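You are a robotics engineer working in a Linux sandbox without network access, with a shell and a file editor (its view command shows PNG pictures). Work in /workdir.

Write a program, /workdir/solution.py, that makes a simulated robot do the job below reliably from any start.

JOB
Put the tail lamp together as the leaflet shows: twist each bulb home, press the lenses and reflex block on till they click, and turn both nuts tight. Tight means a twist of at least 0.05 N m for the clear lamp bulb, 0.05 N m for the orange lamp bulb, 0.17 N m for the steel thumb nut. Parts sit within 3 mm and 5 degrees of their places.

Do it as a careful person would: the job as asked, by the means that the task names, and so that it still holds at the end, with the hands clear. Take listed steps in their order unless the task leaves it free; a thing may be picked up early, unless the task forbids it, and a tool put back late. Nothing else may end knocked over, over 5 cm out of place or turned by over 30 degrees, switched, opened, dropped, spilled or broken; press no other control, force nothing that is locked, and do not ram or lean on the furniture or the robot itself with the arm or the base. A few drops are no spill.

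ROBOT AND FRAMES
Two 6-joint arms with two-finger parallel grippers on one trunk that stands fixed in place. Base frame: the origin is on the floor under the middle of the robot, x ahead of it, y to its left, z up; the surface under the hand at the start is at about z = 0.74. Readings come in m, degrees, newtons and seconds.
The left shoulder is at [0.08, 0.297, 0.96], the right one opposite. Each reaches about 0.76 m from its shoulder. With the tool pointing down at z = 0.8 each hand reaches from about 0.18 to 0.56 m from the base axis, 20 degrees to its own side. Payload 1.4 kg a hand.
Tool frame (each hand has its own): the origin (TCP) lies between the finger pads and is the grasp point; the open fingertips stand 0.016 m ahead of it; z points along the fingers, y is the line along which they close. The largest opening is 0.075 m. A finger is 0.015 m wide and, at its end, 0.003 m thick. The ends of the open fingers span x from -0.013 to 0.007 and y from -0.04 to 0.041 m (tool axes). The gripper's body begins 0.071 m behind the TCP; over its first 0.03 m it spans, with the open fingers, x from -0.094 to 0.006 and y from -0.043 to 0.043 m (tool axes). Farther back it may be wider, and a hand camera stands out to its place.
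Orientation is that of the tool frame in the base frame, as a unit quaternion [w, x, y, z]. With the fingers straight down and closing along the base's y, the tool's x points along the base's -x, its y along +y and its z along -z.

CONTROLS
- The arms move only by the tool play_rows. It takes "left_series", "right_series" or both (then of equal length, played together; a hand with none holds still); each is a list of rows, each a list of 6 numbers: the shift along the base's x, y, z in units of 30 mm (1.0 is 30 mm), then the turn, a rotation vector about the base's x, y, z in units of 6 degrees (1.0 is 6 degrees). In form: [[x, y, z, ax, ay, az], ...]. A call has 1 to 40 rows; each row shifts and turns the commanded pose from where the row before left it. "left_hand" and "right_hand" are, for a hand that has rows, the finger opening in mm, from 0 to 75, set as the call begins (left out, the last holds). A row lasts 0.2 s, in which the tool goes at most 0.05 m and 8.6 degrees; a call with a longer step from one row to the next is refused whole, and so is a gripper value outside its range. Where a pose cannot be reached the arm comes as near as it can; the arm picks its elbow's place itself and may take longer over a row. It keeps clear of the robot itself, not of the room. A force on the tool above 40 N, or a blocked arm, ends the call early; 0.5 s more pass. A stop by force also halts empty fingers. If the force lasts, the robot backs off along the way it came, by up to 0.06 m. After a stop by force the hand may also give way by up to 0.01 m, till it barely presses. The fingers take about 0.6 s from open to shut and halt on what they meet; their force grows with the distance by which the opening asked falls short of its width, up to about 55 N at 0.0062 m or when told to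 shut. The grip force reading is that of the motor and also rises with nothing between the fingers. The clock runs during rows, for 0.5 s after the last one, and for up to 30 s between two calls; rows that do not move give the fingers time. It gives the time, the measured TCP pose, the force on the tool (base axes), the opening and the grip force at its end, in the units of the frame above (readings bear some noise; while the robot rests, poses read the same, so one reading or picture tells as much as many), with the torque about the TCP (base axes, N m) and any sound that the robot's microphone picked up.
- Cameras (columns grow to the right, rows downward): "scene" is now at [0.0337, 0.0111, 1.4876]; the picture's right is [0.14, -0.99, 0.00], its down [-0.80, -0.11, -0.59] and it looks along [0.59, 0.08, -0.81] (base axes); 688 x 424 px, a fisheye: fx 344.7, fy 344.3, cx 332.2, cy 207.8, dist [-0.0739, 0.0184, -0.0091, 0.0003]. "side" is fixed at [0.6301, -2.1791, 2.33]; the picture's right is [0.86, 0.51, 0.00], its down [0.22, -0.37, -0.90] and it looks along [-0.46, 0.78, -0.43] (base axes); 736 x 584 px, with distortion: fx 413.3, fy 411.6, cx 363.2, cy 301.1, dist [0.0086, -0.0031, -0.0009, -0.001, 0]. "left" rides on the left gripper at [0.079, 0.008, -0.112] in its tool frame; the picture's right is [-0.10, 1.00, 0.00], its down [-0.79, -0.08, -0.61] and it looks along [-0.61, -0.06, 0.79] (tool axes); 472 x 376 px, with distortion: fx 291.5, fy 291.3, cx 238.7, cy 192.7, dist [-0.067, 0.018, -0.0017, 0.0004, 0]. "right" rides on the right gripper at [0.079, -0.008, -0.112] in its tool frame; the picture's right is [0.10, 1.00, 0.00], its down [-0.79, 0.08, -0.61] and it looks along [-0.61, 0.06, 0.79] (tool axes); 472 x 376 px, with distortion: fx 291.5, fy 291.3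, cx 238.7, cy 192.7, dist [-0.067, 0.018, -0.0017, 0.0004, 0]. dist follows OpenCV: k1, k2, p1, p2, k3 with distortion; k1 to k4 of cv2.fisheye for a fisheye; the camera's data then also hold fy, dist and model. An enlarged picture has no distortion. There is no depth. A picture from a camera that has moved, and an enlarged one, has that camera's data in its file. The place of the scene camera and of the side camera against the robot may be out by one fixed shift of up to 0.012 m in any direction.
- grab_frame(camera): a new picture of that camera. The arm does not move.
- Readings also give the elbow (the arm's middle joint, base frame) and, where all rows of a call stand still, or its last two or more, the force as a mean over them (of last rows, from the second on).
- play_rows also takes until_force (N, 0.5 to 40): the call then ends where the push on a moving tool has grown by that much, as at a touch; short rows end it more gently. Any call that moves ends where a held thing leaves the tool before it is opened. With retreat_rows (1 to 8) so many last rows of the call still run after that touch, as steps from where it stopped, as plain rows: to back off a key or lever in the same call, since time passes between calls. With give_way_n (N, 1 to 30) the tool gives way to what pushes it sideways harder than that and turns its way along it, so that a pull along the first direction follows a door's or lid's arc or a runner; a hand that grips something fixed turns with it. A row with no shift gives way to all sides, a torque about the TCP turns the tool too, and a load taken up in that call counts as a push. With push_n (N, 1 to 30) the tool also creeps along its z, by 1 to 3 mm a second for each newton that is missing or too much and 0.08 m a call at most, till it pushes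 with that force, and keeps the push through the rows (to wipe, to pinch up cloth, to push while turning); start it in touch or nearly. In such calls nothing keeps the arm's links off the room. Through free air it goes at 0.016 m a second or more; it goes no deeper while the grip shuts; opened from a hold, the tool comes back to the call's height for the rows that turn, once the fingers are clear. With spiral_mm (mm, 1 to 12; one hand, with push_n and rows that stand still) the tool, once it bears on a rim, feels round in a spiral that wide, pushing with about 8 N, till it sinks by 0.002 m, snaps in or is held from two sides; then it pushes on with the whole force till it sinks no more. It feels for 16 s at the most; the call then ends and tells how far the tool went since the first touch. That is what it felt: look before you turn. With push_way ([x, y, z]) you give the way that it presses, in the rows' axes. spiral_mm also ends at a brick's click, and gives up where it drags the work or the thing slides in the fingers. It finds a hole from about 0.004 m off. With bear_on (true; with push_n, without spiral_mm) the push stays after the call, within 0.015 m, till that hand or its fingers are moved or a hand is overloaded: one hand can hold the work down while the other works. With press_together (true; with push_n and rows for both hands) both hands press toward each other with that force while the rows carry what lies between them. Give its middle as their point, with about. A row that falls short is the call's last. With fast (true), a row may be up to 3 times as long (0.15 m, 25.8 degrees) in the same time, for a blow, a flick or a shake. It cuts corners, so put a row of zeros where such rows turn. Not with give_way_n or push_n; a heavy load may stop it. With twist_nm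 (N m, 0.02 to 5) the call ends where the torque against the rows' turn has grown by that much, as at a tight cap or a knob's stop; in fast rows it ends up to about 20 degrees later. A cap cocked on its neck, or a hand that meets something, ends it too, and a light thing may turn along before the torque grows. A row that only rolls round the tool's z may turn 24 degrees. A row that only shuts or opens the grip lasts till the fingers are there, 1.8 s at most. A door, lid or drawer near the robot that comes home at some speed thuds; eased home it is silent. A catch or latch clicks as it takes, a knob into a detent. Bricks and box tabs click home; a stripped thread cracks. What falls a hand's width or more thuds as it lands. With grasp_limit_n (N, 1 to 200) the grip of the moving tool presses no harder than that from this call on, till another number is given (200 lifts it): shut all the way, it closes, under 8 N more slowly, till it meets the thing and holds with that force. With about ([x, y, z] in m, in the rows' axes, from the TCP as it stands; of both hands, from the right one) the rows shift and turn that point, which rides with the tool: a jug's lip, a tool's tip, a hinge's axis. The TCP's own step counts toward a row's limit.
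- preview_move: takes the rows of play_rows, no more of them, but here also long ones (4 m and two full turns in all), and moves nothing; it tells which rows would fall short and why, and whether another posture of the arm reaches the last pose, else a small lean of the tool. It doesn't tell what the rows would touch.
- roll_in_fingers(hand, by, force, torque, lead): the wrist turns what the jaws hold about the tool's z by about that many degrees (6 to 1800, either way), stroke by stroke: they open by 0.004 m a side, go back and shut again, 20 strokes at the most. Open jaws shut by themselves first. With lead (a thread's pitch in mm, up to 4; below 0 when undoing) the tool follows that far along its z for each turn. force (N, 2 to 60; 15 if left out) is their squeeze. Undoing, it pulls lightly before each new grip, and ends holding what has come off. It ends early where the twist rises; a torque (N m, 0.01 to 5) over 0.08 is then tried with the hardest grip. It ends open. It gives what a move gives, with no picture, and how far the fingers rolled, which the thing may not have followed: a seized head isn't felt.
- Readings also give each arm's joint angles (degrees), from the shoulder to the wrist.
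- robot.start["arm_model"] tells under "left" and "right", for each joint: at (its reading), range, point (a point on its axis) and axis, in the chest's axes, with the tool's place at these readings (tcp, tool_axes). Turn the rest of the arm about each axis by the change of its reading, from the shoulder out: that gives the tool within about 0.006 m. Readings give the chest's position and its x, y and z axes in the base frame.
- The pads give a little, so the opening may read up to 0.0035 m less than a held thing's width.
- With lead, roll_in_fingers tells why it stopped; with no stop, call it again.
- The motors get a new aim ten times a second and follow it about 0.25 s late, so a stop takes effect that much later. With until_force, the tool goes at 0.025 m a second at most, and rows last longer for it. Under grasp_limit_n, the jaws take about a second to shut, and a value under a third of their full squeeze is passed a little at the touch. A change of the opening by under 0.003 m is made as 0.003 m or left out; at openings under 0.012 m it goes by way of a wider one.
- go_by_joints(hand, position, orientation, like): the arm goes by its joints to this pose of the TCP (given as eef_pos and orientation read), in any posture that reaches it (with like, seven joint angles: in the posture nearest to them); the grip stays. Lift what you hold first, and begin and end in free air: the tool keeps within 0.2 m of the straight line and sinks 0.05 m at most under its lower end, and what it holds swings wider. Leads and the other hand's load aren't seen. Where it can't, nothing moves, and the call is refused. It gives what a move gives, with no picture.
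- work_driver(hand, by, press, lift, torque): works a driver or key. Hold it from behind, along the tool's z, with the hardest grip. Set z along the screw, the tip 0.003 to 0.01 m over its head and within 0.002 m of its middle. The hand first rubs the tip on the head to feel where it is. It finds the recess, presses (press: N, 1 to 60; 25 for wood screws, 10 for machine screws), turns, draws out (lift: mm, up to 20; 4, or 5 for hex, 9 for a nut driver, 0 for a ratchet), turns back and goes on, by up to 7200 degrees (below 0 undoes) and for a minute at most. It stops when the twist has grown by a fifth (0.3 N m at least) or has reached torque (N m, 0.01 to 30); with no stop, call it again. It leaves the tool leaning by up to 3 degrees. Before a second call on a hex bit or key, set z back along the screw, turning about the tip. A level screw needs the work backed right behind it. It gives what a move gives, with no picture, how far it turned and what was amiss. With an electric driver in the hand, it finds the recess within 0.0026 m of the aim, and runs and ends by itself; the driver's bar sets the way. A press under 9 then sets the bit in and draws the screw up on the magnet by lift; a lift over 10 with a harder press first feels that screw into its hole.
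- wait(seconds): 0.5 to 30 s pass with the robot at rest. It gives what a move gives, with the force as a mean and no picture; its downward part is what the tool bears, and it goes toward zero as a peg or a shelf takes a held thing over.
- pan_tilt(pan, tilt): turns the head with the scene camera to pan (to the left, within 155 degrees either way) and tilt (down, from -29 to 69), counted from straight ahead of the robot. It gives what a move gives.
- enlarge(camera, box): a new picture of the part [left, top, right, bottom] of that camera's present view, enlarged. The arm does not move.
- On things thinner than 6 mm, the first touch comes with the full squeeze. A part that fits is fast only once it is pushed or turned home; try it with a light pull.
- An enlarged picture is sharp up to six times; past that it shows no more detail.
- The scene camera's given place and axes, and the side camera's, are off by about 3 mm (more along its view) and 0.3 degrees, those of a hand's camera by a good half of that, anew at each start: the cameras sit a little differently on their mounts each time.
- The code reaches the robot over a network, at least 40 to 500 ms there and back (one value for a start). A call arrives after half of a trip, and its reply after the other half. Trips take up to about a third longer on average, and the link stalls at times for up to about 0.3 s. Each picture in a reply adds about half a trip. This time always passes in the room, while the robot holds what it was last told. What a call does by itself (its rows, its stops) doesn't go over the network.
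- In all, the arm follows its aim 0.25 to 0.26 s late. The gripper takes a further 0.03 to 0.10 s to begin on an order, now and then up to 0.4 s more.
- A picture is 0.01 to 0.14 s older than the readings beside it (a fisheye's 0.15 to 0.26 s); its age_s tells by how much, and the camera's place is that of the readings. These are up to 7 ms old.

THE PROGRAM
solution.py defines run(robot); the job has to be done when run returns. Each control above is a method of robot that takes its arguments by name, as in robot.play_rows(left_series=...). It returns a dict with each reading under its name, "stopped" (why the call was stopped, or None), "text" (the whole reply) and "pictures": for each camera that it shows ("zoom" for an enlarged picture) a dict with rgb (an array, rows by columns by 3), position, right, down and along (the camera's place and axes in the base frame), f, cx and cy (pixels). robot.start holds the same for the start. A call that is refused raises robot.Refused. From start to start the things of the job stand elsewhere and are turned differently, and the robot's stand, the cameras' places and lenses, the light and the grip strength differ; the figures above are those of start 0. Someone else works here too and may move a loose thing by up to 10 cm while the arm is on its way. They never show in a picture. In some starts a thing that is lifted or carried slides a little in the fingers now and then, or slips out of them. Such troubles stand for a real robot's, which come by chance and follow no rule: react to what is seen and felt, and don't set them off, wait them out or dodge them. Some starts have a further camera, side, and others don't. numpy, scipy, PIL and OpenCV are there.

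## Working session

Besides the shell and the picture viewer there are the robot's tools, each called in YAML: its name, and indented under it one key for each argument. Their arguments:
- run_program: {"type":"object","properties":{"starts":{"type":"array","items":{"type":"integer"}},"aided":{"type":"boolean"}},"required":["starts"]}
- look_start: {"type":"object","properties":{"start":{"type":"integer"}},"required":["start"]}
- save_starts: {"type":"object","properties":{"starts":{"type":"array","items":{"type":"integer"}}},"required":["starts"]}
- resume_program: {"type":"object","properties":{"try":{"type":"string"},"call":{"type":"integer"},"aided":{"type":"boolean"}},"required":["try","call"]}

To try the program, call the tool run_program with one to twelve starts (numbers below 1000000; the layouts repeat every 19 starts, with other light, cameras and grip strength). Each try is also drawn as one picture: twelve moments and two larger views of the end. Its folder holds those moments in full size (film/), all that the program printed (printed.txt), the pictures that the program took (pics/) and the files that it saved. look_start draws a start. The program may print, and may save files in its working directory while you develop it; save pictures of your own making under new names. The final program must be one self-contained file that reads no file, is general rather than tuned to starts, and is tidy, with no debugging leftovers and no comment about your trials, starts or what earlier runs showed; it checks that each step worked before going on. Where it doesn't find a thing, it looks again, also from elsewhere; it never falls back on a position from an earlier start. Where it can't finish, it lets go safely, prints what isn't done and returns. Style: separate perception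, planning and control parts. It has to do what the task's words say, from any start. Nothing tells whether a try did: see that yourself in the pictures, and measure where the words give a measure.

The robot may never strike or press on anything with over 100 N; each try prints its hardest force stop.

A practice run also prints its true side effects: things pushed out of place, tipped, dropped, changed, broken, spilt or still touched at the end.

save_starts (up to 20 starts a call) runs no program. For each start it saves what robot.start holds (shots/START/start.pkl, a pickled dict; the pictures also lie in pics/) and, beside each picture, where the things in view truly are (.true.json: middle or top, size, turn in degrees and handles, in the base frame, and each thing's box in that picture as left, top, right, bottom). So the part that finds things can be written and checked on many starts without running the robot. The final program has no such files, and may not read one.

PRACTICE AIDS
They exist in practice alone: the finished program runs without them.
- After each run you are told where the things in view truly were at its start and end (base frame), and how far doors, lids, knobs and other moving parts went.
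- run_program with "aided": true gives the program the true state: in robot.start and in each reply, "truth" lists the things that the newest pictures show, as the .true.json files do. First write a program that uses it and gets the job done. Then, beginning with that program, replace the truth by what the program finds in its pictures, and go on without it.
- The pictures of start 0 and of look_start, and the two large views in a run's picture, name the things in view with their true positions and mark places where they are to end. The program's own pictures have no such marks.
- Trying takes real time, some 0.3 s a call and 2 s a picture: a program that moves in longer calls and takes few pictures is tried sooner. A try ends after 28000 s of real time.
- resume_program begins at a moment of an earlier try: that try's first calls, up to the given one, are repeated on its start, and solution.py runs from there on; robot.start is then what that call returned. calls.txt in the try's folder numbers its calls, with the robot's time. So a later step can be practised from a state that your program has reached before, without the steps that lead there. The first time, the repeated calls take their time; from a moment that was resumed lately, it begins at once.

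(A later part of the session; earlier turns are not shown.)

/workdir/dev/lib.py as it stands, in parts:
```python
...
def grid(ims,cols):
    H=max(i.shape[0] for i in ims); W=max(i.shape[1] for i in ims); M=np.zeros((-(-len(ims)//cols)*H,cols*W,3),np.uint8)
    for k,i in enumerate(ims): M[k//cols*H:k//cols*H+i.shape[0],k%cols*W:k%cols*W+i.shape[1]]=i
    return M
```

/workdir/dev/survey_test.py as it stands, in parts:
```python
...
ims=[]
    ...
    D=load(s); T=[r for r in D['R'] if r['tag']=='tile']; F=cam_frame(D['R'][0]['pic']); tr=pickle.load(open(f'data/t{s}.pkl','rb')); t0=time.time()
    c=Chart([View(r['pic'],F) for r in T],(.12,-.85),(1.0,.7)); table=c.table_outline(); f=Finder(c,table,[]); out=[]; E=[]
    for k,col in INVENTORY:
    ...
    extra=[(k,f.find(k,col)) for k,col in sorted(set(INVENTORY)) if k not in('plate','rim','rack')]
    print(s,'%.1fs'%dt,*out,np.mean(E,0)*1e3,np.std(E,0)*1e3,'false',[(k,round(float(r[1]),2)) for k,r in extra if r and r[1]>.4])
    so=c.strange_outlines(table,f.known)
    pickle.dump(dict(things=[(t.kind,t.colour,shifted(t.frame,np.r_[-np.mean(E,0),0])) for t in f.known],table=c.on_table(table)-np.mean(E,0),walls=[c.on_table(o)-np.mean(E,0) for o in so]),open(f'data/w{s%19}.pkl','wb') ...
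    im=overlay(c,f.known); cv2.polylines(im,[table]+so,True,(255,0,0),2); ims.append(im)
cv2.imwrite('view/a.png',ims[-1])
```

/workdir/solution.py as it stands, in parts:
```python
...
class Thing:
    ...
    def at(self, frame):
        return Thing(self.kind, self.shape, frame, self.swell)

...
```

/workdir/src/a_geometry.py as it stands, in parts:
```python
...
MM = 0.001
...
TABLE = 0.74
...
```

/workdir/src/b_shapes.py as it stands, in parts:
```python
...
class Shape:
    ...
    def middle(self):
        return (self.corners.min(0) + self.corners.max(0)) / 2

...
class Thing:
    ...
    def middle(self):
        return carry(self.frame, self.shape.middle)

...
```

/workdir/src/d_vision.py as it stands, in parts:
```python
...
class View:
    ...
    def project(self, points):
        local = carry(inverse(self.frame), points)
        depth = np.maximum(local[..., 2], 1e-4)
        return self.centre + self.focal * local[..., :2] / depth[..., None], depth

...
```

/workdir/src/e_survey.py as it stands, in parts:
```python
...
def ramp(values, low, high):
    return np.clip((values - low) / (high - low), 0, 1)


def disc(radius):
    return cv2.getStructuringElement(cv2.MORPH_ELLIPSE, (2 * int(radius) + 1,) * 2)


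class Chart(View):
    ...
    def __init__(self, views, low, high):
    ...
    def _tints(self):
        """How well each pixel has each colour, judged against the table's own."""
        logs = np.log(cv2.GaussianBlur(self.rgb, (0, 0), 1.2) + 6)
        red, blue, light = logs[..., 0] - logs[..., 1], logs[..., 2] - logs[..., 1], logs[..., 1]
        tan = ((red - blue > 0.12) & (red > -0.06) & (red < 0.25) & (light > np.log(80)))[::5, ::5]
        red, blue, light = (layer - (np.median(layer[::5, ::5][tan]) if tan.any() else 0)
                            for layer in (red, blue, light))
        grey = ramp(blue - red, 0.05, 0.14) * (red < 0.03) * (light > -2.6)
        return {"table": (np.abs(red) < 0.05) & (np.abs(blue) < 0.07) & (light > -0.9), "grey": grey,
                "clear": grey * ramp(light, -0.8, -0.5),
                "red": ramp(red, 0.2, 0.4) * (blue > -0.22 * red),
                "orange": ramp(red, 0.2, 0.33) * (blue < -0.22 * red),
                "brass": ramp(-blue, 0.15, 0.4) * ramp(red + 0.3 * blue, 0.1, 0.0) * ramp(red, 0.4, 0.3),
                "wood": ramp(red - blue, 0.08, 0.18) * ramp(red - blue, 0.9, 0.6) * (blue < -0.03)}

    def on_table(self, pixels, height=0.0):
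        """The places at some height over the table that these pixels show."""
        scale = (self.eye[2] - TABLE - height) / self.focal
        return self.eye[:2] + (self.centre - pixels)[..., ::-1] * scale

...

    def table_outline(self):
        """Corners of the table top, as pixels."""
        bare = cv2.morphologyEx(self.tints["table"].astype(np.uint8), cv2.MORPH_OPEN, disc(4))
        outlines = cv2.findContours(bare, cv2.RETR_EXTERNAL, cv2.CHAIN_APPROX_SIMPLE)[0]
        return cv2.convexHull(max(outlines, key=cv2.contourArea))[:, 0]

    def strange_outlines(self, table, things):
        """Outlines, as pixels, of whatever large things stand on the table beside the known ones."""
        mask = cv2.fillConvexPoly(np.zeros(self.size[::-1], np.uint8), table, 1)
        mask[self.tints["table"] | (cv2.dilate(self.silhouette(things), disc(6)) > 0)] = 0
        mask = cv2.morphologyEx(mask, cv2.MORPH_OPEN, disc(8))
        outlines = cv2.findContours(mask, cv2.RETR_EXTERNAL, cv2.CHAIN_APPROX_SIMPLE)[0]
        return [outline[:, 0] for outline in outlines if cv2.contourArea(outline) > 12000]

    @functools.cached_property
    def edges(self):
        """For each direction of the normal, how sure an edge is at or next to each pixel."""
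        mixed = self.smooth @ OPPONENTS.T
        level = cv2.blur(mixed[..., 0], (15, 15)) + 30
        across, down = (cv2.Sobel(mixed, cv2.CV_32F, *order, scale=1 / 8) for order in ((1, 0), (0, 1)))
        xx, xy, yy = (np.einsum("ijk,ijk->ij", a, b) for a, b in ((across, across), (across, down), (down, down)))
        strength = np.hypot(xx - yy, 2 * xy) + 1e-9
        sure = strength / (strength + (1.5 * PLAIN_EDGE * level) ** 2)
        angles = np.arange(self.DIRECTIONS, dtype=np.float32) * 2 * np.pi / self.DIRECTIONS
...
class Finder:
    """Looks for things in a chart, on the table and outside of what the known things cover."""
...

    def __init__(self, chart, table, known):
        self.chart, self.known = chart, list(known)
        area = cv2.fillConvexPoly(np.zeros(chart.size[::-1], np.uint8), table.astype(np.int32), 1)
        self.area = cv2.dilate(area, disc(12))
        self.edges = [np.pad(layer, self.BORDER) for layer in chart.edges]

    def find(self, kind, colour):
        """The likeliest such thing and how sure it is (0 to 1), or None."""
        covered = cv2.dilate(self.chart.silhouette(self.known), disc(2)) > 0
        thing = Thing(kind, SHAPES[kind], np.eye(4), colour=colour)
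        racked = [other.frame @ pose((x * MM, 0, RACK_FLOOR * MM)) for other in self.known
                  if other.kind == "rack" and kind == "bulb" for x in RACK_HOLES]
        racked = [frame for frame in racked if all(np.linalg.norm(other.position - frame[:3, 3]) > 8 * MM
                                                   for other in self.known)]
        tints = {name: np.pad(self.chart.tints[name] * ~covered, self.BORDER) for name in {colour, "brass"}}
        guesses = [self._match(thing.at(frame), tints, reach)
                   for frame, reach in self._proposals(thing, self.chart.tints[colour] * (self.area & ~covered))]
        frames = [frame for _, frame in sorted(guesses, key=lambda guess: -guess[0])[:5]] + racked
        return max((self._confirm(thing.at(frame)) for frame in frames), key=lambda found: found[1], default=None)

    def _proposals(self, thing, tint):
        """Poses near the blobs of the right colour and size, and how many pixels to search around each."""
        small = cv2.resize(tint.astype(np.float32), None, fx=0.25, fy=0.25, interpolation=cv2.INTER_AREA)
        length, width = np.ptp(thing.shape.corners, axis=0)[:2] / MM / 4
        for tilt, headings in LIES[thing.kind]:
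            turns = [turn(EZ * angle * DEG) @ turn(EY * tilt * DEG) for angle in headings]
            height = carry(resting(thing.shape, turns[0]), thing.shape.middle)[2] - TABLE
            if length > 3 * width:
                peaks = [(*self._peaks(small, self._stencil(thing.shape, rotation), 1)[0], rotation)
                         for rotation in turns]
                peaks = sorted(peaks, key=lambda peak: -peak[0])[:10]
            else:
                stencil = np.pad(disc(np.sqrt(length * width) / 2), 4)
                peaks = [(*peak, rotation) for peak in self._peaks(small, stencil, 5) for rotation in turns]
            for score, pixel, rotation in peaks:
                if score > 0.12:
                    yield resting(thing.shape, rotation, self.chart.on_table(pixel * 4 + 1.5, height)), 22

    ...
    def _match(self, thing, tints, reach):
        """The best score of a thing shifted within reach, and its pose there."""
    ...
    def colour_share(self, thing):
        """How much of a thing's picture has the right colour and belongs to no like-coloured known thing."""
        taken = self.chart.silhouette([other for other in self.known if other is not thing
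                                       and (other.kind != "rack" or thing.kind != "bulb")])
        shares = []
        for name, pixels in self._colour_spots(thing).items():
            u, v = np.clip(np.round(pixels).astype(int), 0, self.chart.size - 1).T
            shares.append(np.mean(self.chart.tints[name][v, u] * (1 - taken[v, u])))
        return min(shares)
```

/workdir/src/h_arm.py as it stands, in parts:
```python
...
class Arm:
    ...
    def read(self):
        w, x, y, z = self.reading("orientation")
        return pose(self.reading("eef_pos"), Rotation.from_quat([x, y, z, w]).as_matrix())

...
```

View /workdir/view/a.png

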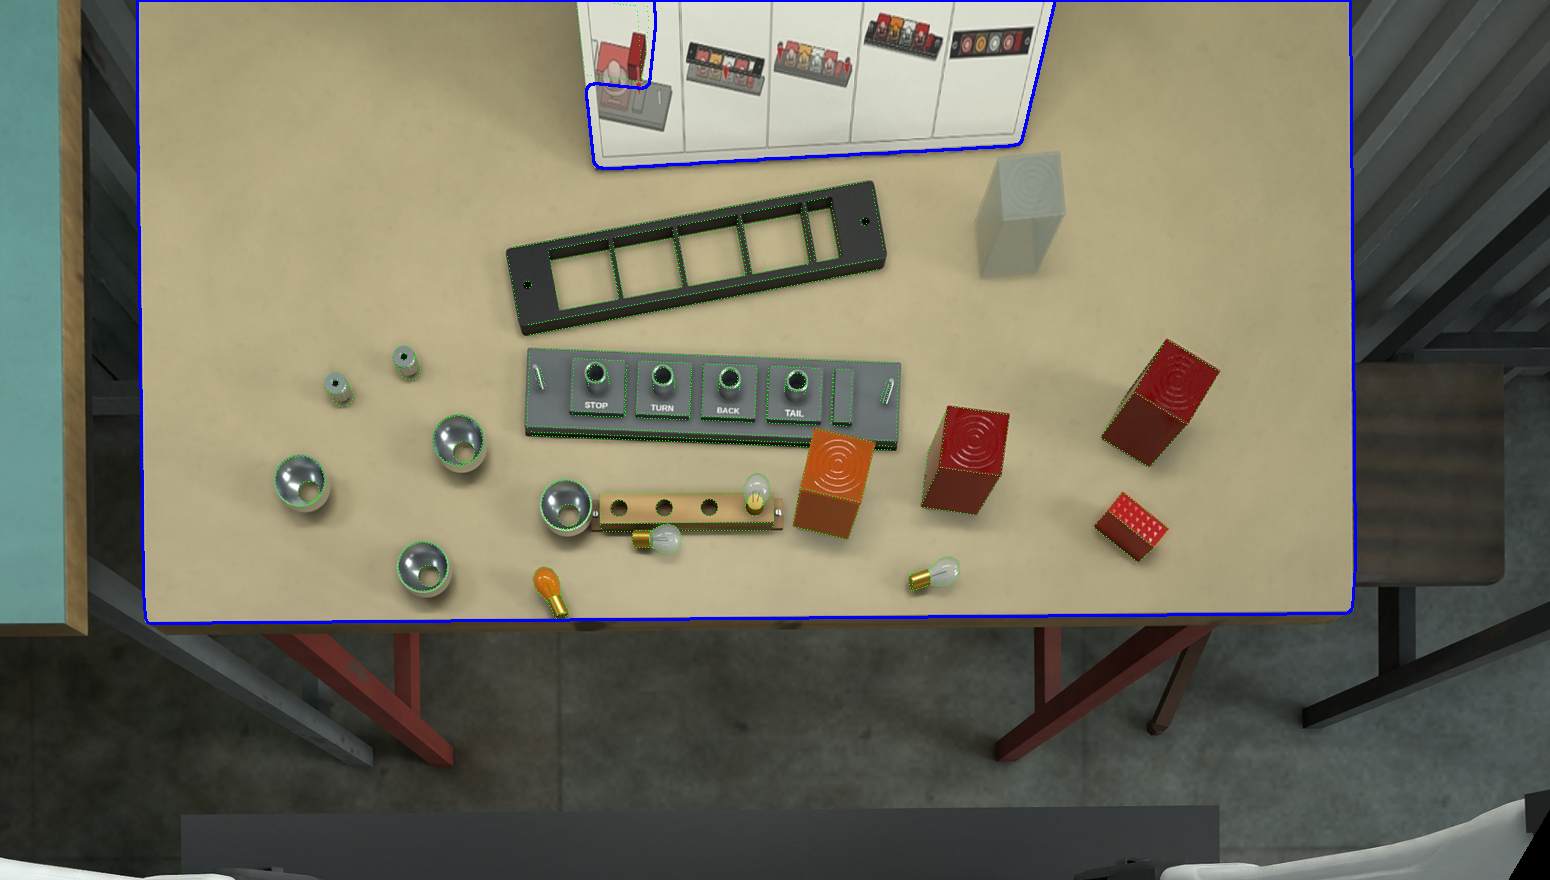

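```bash
cd /workdir && python3 - <<'E'
s=open('src/e_survey.py').read()
i=s.index('    def table_outline'); j=s.index('    @functools.cached_property\n    def edges')
s=s[:i]+'''    def region(self, outline):
        """Mask of an outline on the table."""
        pixels = self.project(np.column_stack([outline, np.full(len(outline), TABLE)]))[0]
        return cv2.fillPoly(np.zeros(self.size[::-1], np.uint8), [pixels.round().astype(np.int32)], 1)

    def _largest_outline(self, mask):
        outlines = cv2.findContours(mask, cv2.RETR_EXTERNAL, cv2.CHAIN_APPROX_SIMPLE)[0]
        return self.on_table(cv2.convexHull(max(outlines, key=cv2.contourArea))[:, 0]) if outlines else None

    def table_outline(self):
        return self._largest_outline(cv2.morphologyEx(self.tints["table"].astype(np.uint8), cv2.MORPH_OPEN, disc(4)))

    def leaflet_outline(self, table):
        """The part of the table that the leaflet covers: a pale patch wider than any part."""
        pale = self.region(table) & (self.tints["pale"] > 0.5)
        pale = cv2.morphologyEx(cv2.morphologyEx(pale, cv2.MORPH_CLOSE, disc(3)), cv2.MORPH_OPEN, disc(4))
        covered = self.region(table) & ~cv2.morphologyEx(self.tints["table"].astype(np.uint8), cv2.MORPH_OPEN, disc(3))
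        core = cv2.distanceTransform(covered, cv2.DIST_L2, 3) > 55
        near = cv2.distanceTransform((~(core & (pale > 0))).astype(np.uint8), cv2.DIST_L2, 3) < 85
        return self._largest_outline(pale & near)

'''+s[j:]
s=s.replace('''"clear": grey * ramp(light, -0.8, -0.5),''','''"clear": grey * ramp(light, -0.8, -0.5), "pale": grey * (light > -0.25),''')
s=s.replace('''    def __init__(self, chart, table, known):
        self.chart, self.known = chart, list(known)
        area = cv2.fillConvexPoly(np.zeros(chart.size[::-1], np.uint8), table.astype(np.int32), 1)
        self.area = cv2.dilate(area, disc(12))
''','''    def __init__(self, chart, table, leaflet, known):
        self.chart, self.known = chart, list(known)
        self.area = chart.region(table) > (0 if leaflet is None else cv2.dilate(chart.region(leaflet), disc(3)))
''')
s=s.replace('''        tints = {name: np.pad(self.chart.tints[name] * ~covered, self.BORDER) for name in {colour, "brass"}}
        guesses = [self._match(thing.at(frame), tints, reach)
                   for frame, reach in self._proposals(thing, self.chart.tints[colour] * (self.area & ~covered))]
''','''        free = self.area & ~covered
        tints = {name: np.pad(self.chart.tints[name] * free, self.BORDER) for name in {colour, "brass"}}
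        guesses = [self._match(thing.at(frame), tints, reach)
                   for frame, reach in self._proposals(thing, self.chart.tints[colour] * free)]
''')
s=s.replace('height)), 22','height)), \\\n                        int(14 + height / MM)')
s=s.replace("self.chart.tints[name][v, u] * (1 - taken[v, u])","self.chart.tints[name][v, u] * (self.area[v, u] > taken[v, u])")
open('src/e_survey.py','w').write(s)
s=open('dev/survey_test.py').read()
s=s.replace("f=Finder(c,table,[])","leaf=c.leaflet_outline(table); f=Finder(c,table,leaf,[])").replace("    so=c.strange_outlines(table,f.known)\n","").replace("c.on_table(table)","table").replace("walls=[c.on_table(o)-np.mean(E,0) for o in so]","leaflet=leaf-np.mean(E,0)")
s=s.replace("[table]+so","[c.project(np.c_[o,np.full(len(o),.74)])[0].astype(np.int32) for o in (table,leaf)]").replace("round(float(r[1]),2))","round(float(r[1]),2),(r[0].middle[:2]*1e3).round().tolist())")
s=s.replace("cv2.imwrite('view/a.png',ims[-1])","cv2.imwrite('view/a.png',ims[-1] if len(ims)<4 else grid([cv2.resize(i[:780],None,fx=.3,fy=.3,interpolation=cv2.INTER_AREA) for i in ims],4))")
open('dev/survey_test.py','w').write(s)
E
python3 dev/survey_test.py
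```

```text
19 3.3s pl95 ri96 le94 le93 le85 bl95 le95 re98 re98 re90 re84 ra96 bu85 bu89 bu93 bu85 nu89 nu82? [8.2 5.6] [2.1 1.9] false []
20 3.8s pl97 ri95 le96 le94 le90 bl95 le94 re98 re98 re79 re79 ra96 bu96 bu81 bu81 bu75 nu89 nu89? [14.6  4.4] [2.5 4.2] false []
21 3.7s pl95 ri96 le94 le86 le94 bl92 le92 re98 re97 re92 re85 ra93 bu90 bu92 bu92 bu89 nu89 nu84? [ 9.2 -9.6] [2.  3.5] false []
22 3.9s pl94 ri96 le95 le94 le92 bl95 le94 re98 re95 re93 re84 ra96 bu93 bu88 bu87 bu79 nu89 nu88? [ 0.2 -0.5] [1.8 4.5] false []
23 3.8s pl96 ri96 le95 le92 le97 bl91 le92 re98 re90 re90 re84 ra94 bu96 bu94 bu89 bu87 nu89 nu88? [ 7.7 -2.9] [2.3 2.8] false []
24 4.0s pl97 ri97 le97 le92 le93 bl94 le87 re98 re93 re86 re83 ra93 bu96 bu87 bu83 bu80 nu89 nu83 [10.6  2.7] [1.7 2.6] false []
25 3.9s pl96 ri96 le95 le92 le91 bl91 le95 re96 re96 re93 re93 ra97 bu89 bu86 bu83 bu82 nu91? nu89 [-0.7  3.7] [1.  0.5] false []
26 3.7s pl97 ri96 le96 le95 le94 bl96 le94 re96 re96 re94 re92 ra99 bu96 bu83 bu82 bu78 nu91? nu91 [-2.2 -1.1] [2.2 0.8] false []
27 3.9s pl96 ri96 le95 le92 le88 bl89 le92 re97 re96 re93 re93 ra98 bu94 bu93 bu92 bu86 nu88? nu88 [ 2.1 -6.6] [3.2 3.3] false []
28 3.7s pl95 ri96 le95 le94 le96 bl96 le91 re92 re87 re86 re85 ra99 bu87 bu94 bu84 bu67 nu91? nu87 [-3.6  1.6] [1.2 1.3] false []
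29 3.9s pl98 ri99 le96 le95 le92 bl88 le85 re98 re95 re94 MISS-reflector(0.43) ra91 bu92 bu88 bu86 bu75 nu91? nu90 [ 6.4 -0.7] [1.7 1.5] false [('nut', 0.63, [204.0, 156.0])]
30 4.0s pl97 ri98 le96 le94 le89 bl91 le96 re97 re95 re94 re93 ra93 bu94 bu93 bu88 bu81 nu87 nu86? [ 5.  -4.3] [1.8 3.1] false []
31 3.7s pl97 ri96 le96 le94 le96 bl90 le94 re95 re94 re89 re88 ra94 bu94 bu91 bu88 bu75 nu89? nu88 [-1.2 -2.5] [1.5 1.3] false []
32 3.8s pl98 ri98 le95 le94 le95 bl90 le91 re97 re93 re92 re86 ra95 bu96 bu93 bu86 bu80 nu90? nu88 [ 2.6 -4.2] [0.9 0.7] false [('reflector', 0.47, [947.0, 214.0])]
33 3.8s pl96 ri97 le93 le92 le94 bl96 le97 re96 re92 re90 re86 ra93 bu94 bu84 bu84 bu82 nu90 nu87 [8.3 2.6] [1.3 2.6] false []
34 3.9s pl98 ri98 le95 le93 le94 bl91 le96 re98 re96 re96 re91 ra92 bu96 bu91 bu91 bu90 nu91? nu88 [-6.  -4.8] [1.2 2.4] false [('nut', 0.44, [918.0, -659.0])]
35 3.6s pl95 ri96 le96 le94 le95 bl95 le95 re98 re98 re94 re92 ra92 bu93 bu88 bu85 bu83 nu89 nu87? [5.4 3.5] [2.8 2.2] false []
36 3.2s pl98 ri97 le96 le95 le96 bl95 le96 re96 re94 re89 re89 ra99 bu93 bu93 bu90 bu86 nu91? nu88 [ 1.6 -0.8] [1.4 1.8] false []
56 3.6s pl97 ri96 le95 le95 le97 bl96 le93 re96 re95 re92 re91 ra94 bu94 bu83 bu78 bu70 nu90 nu88? [-11.1   1. ] [1.8 2.7] false []
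```

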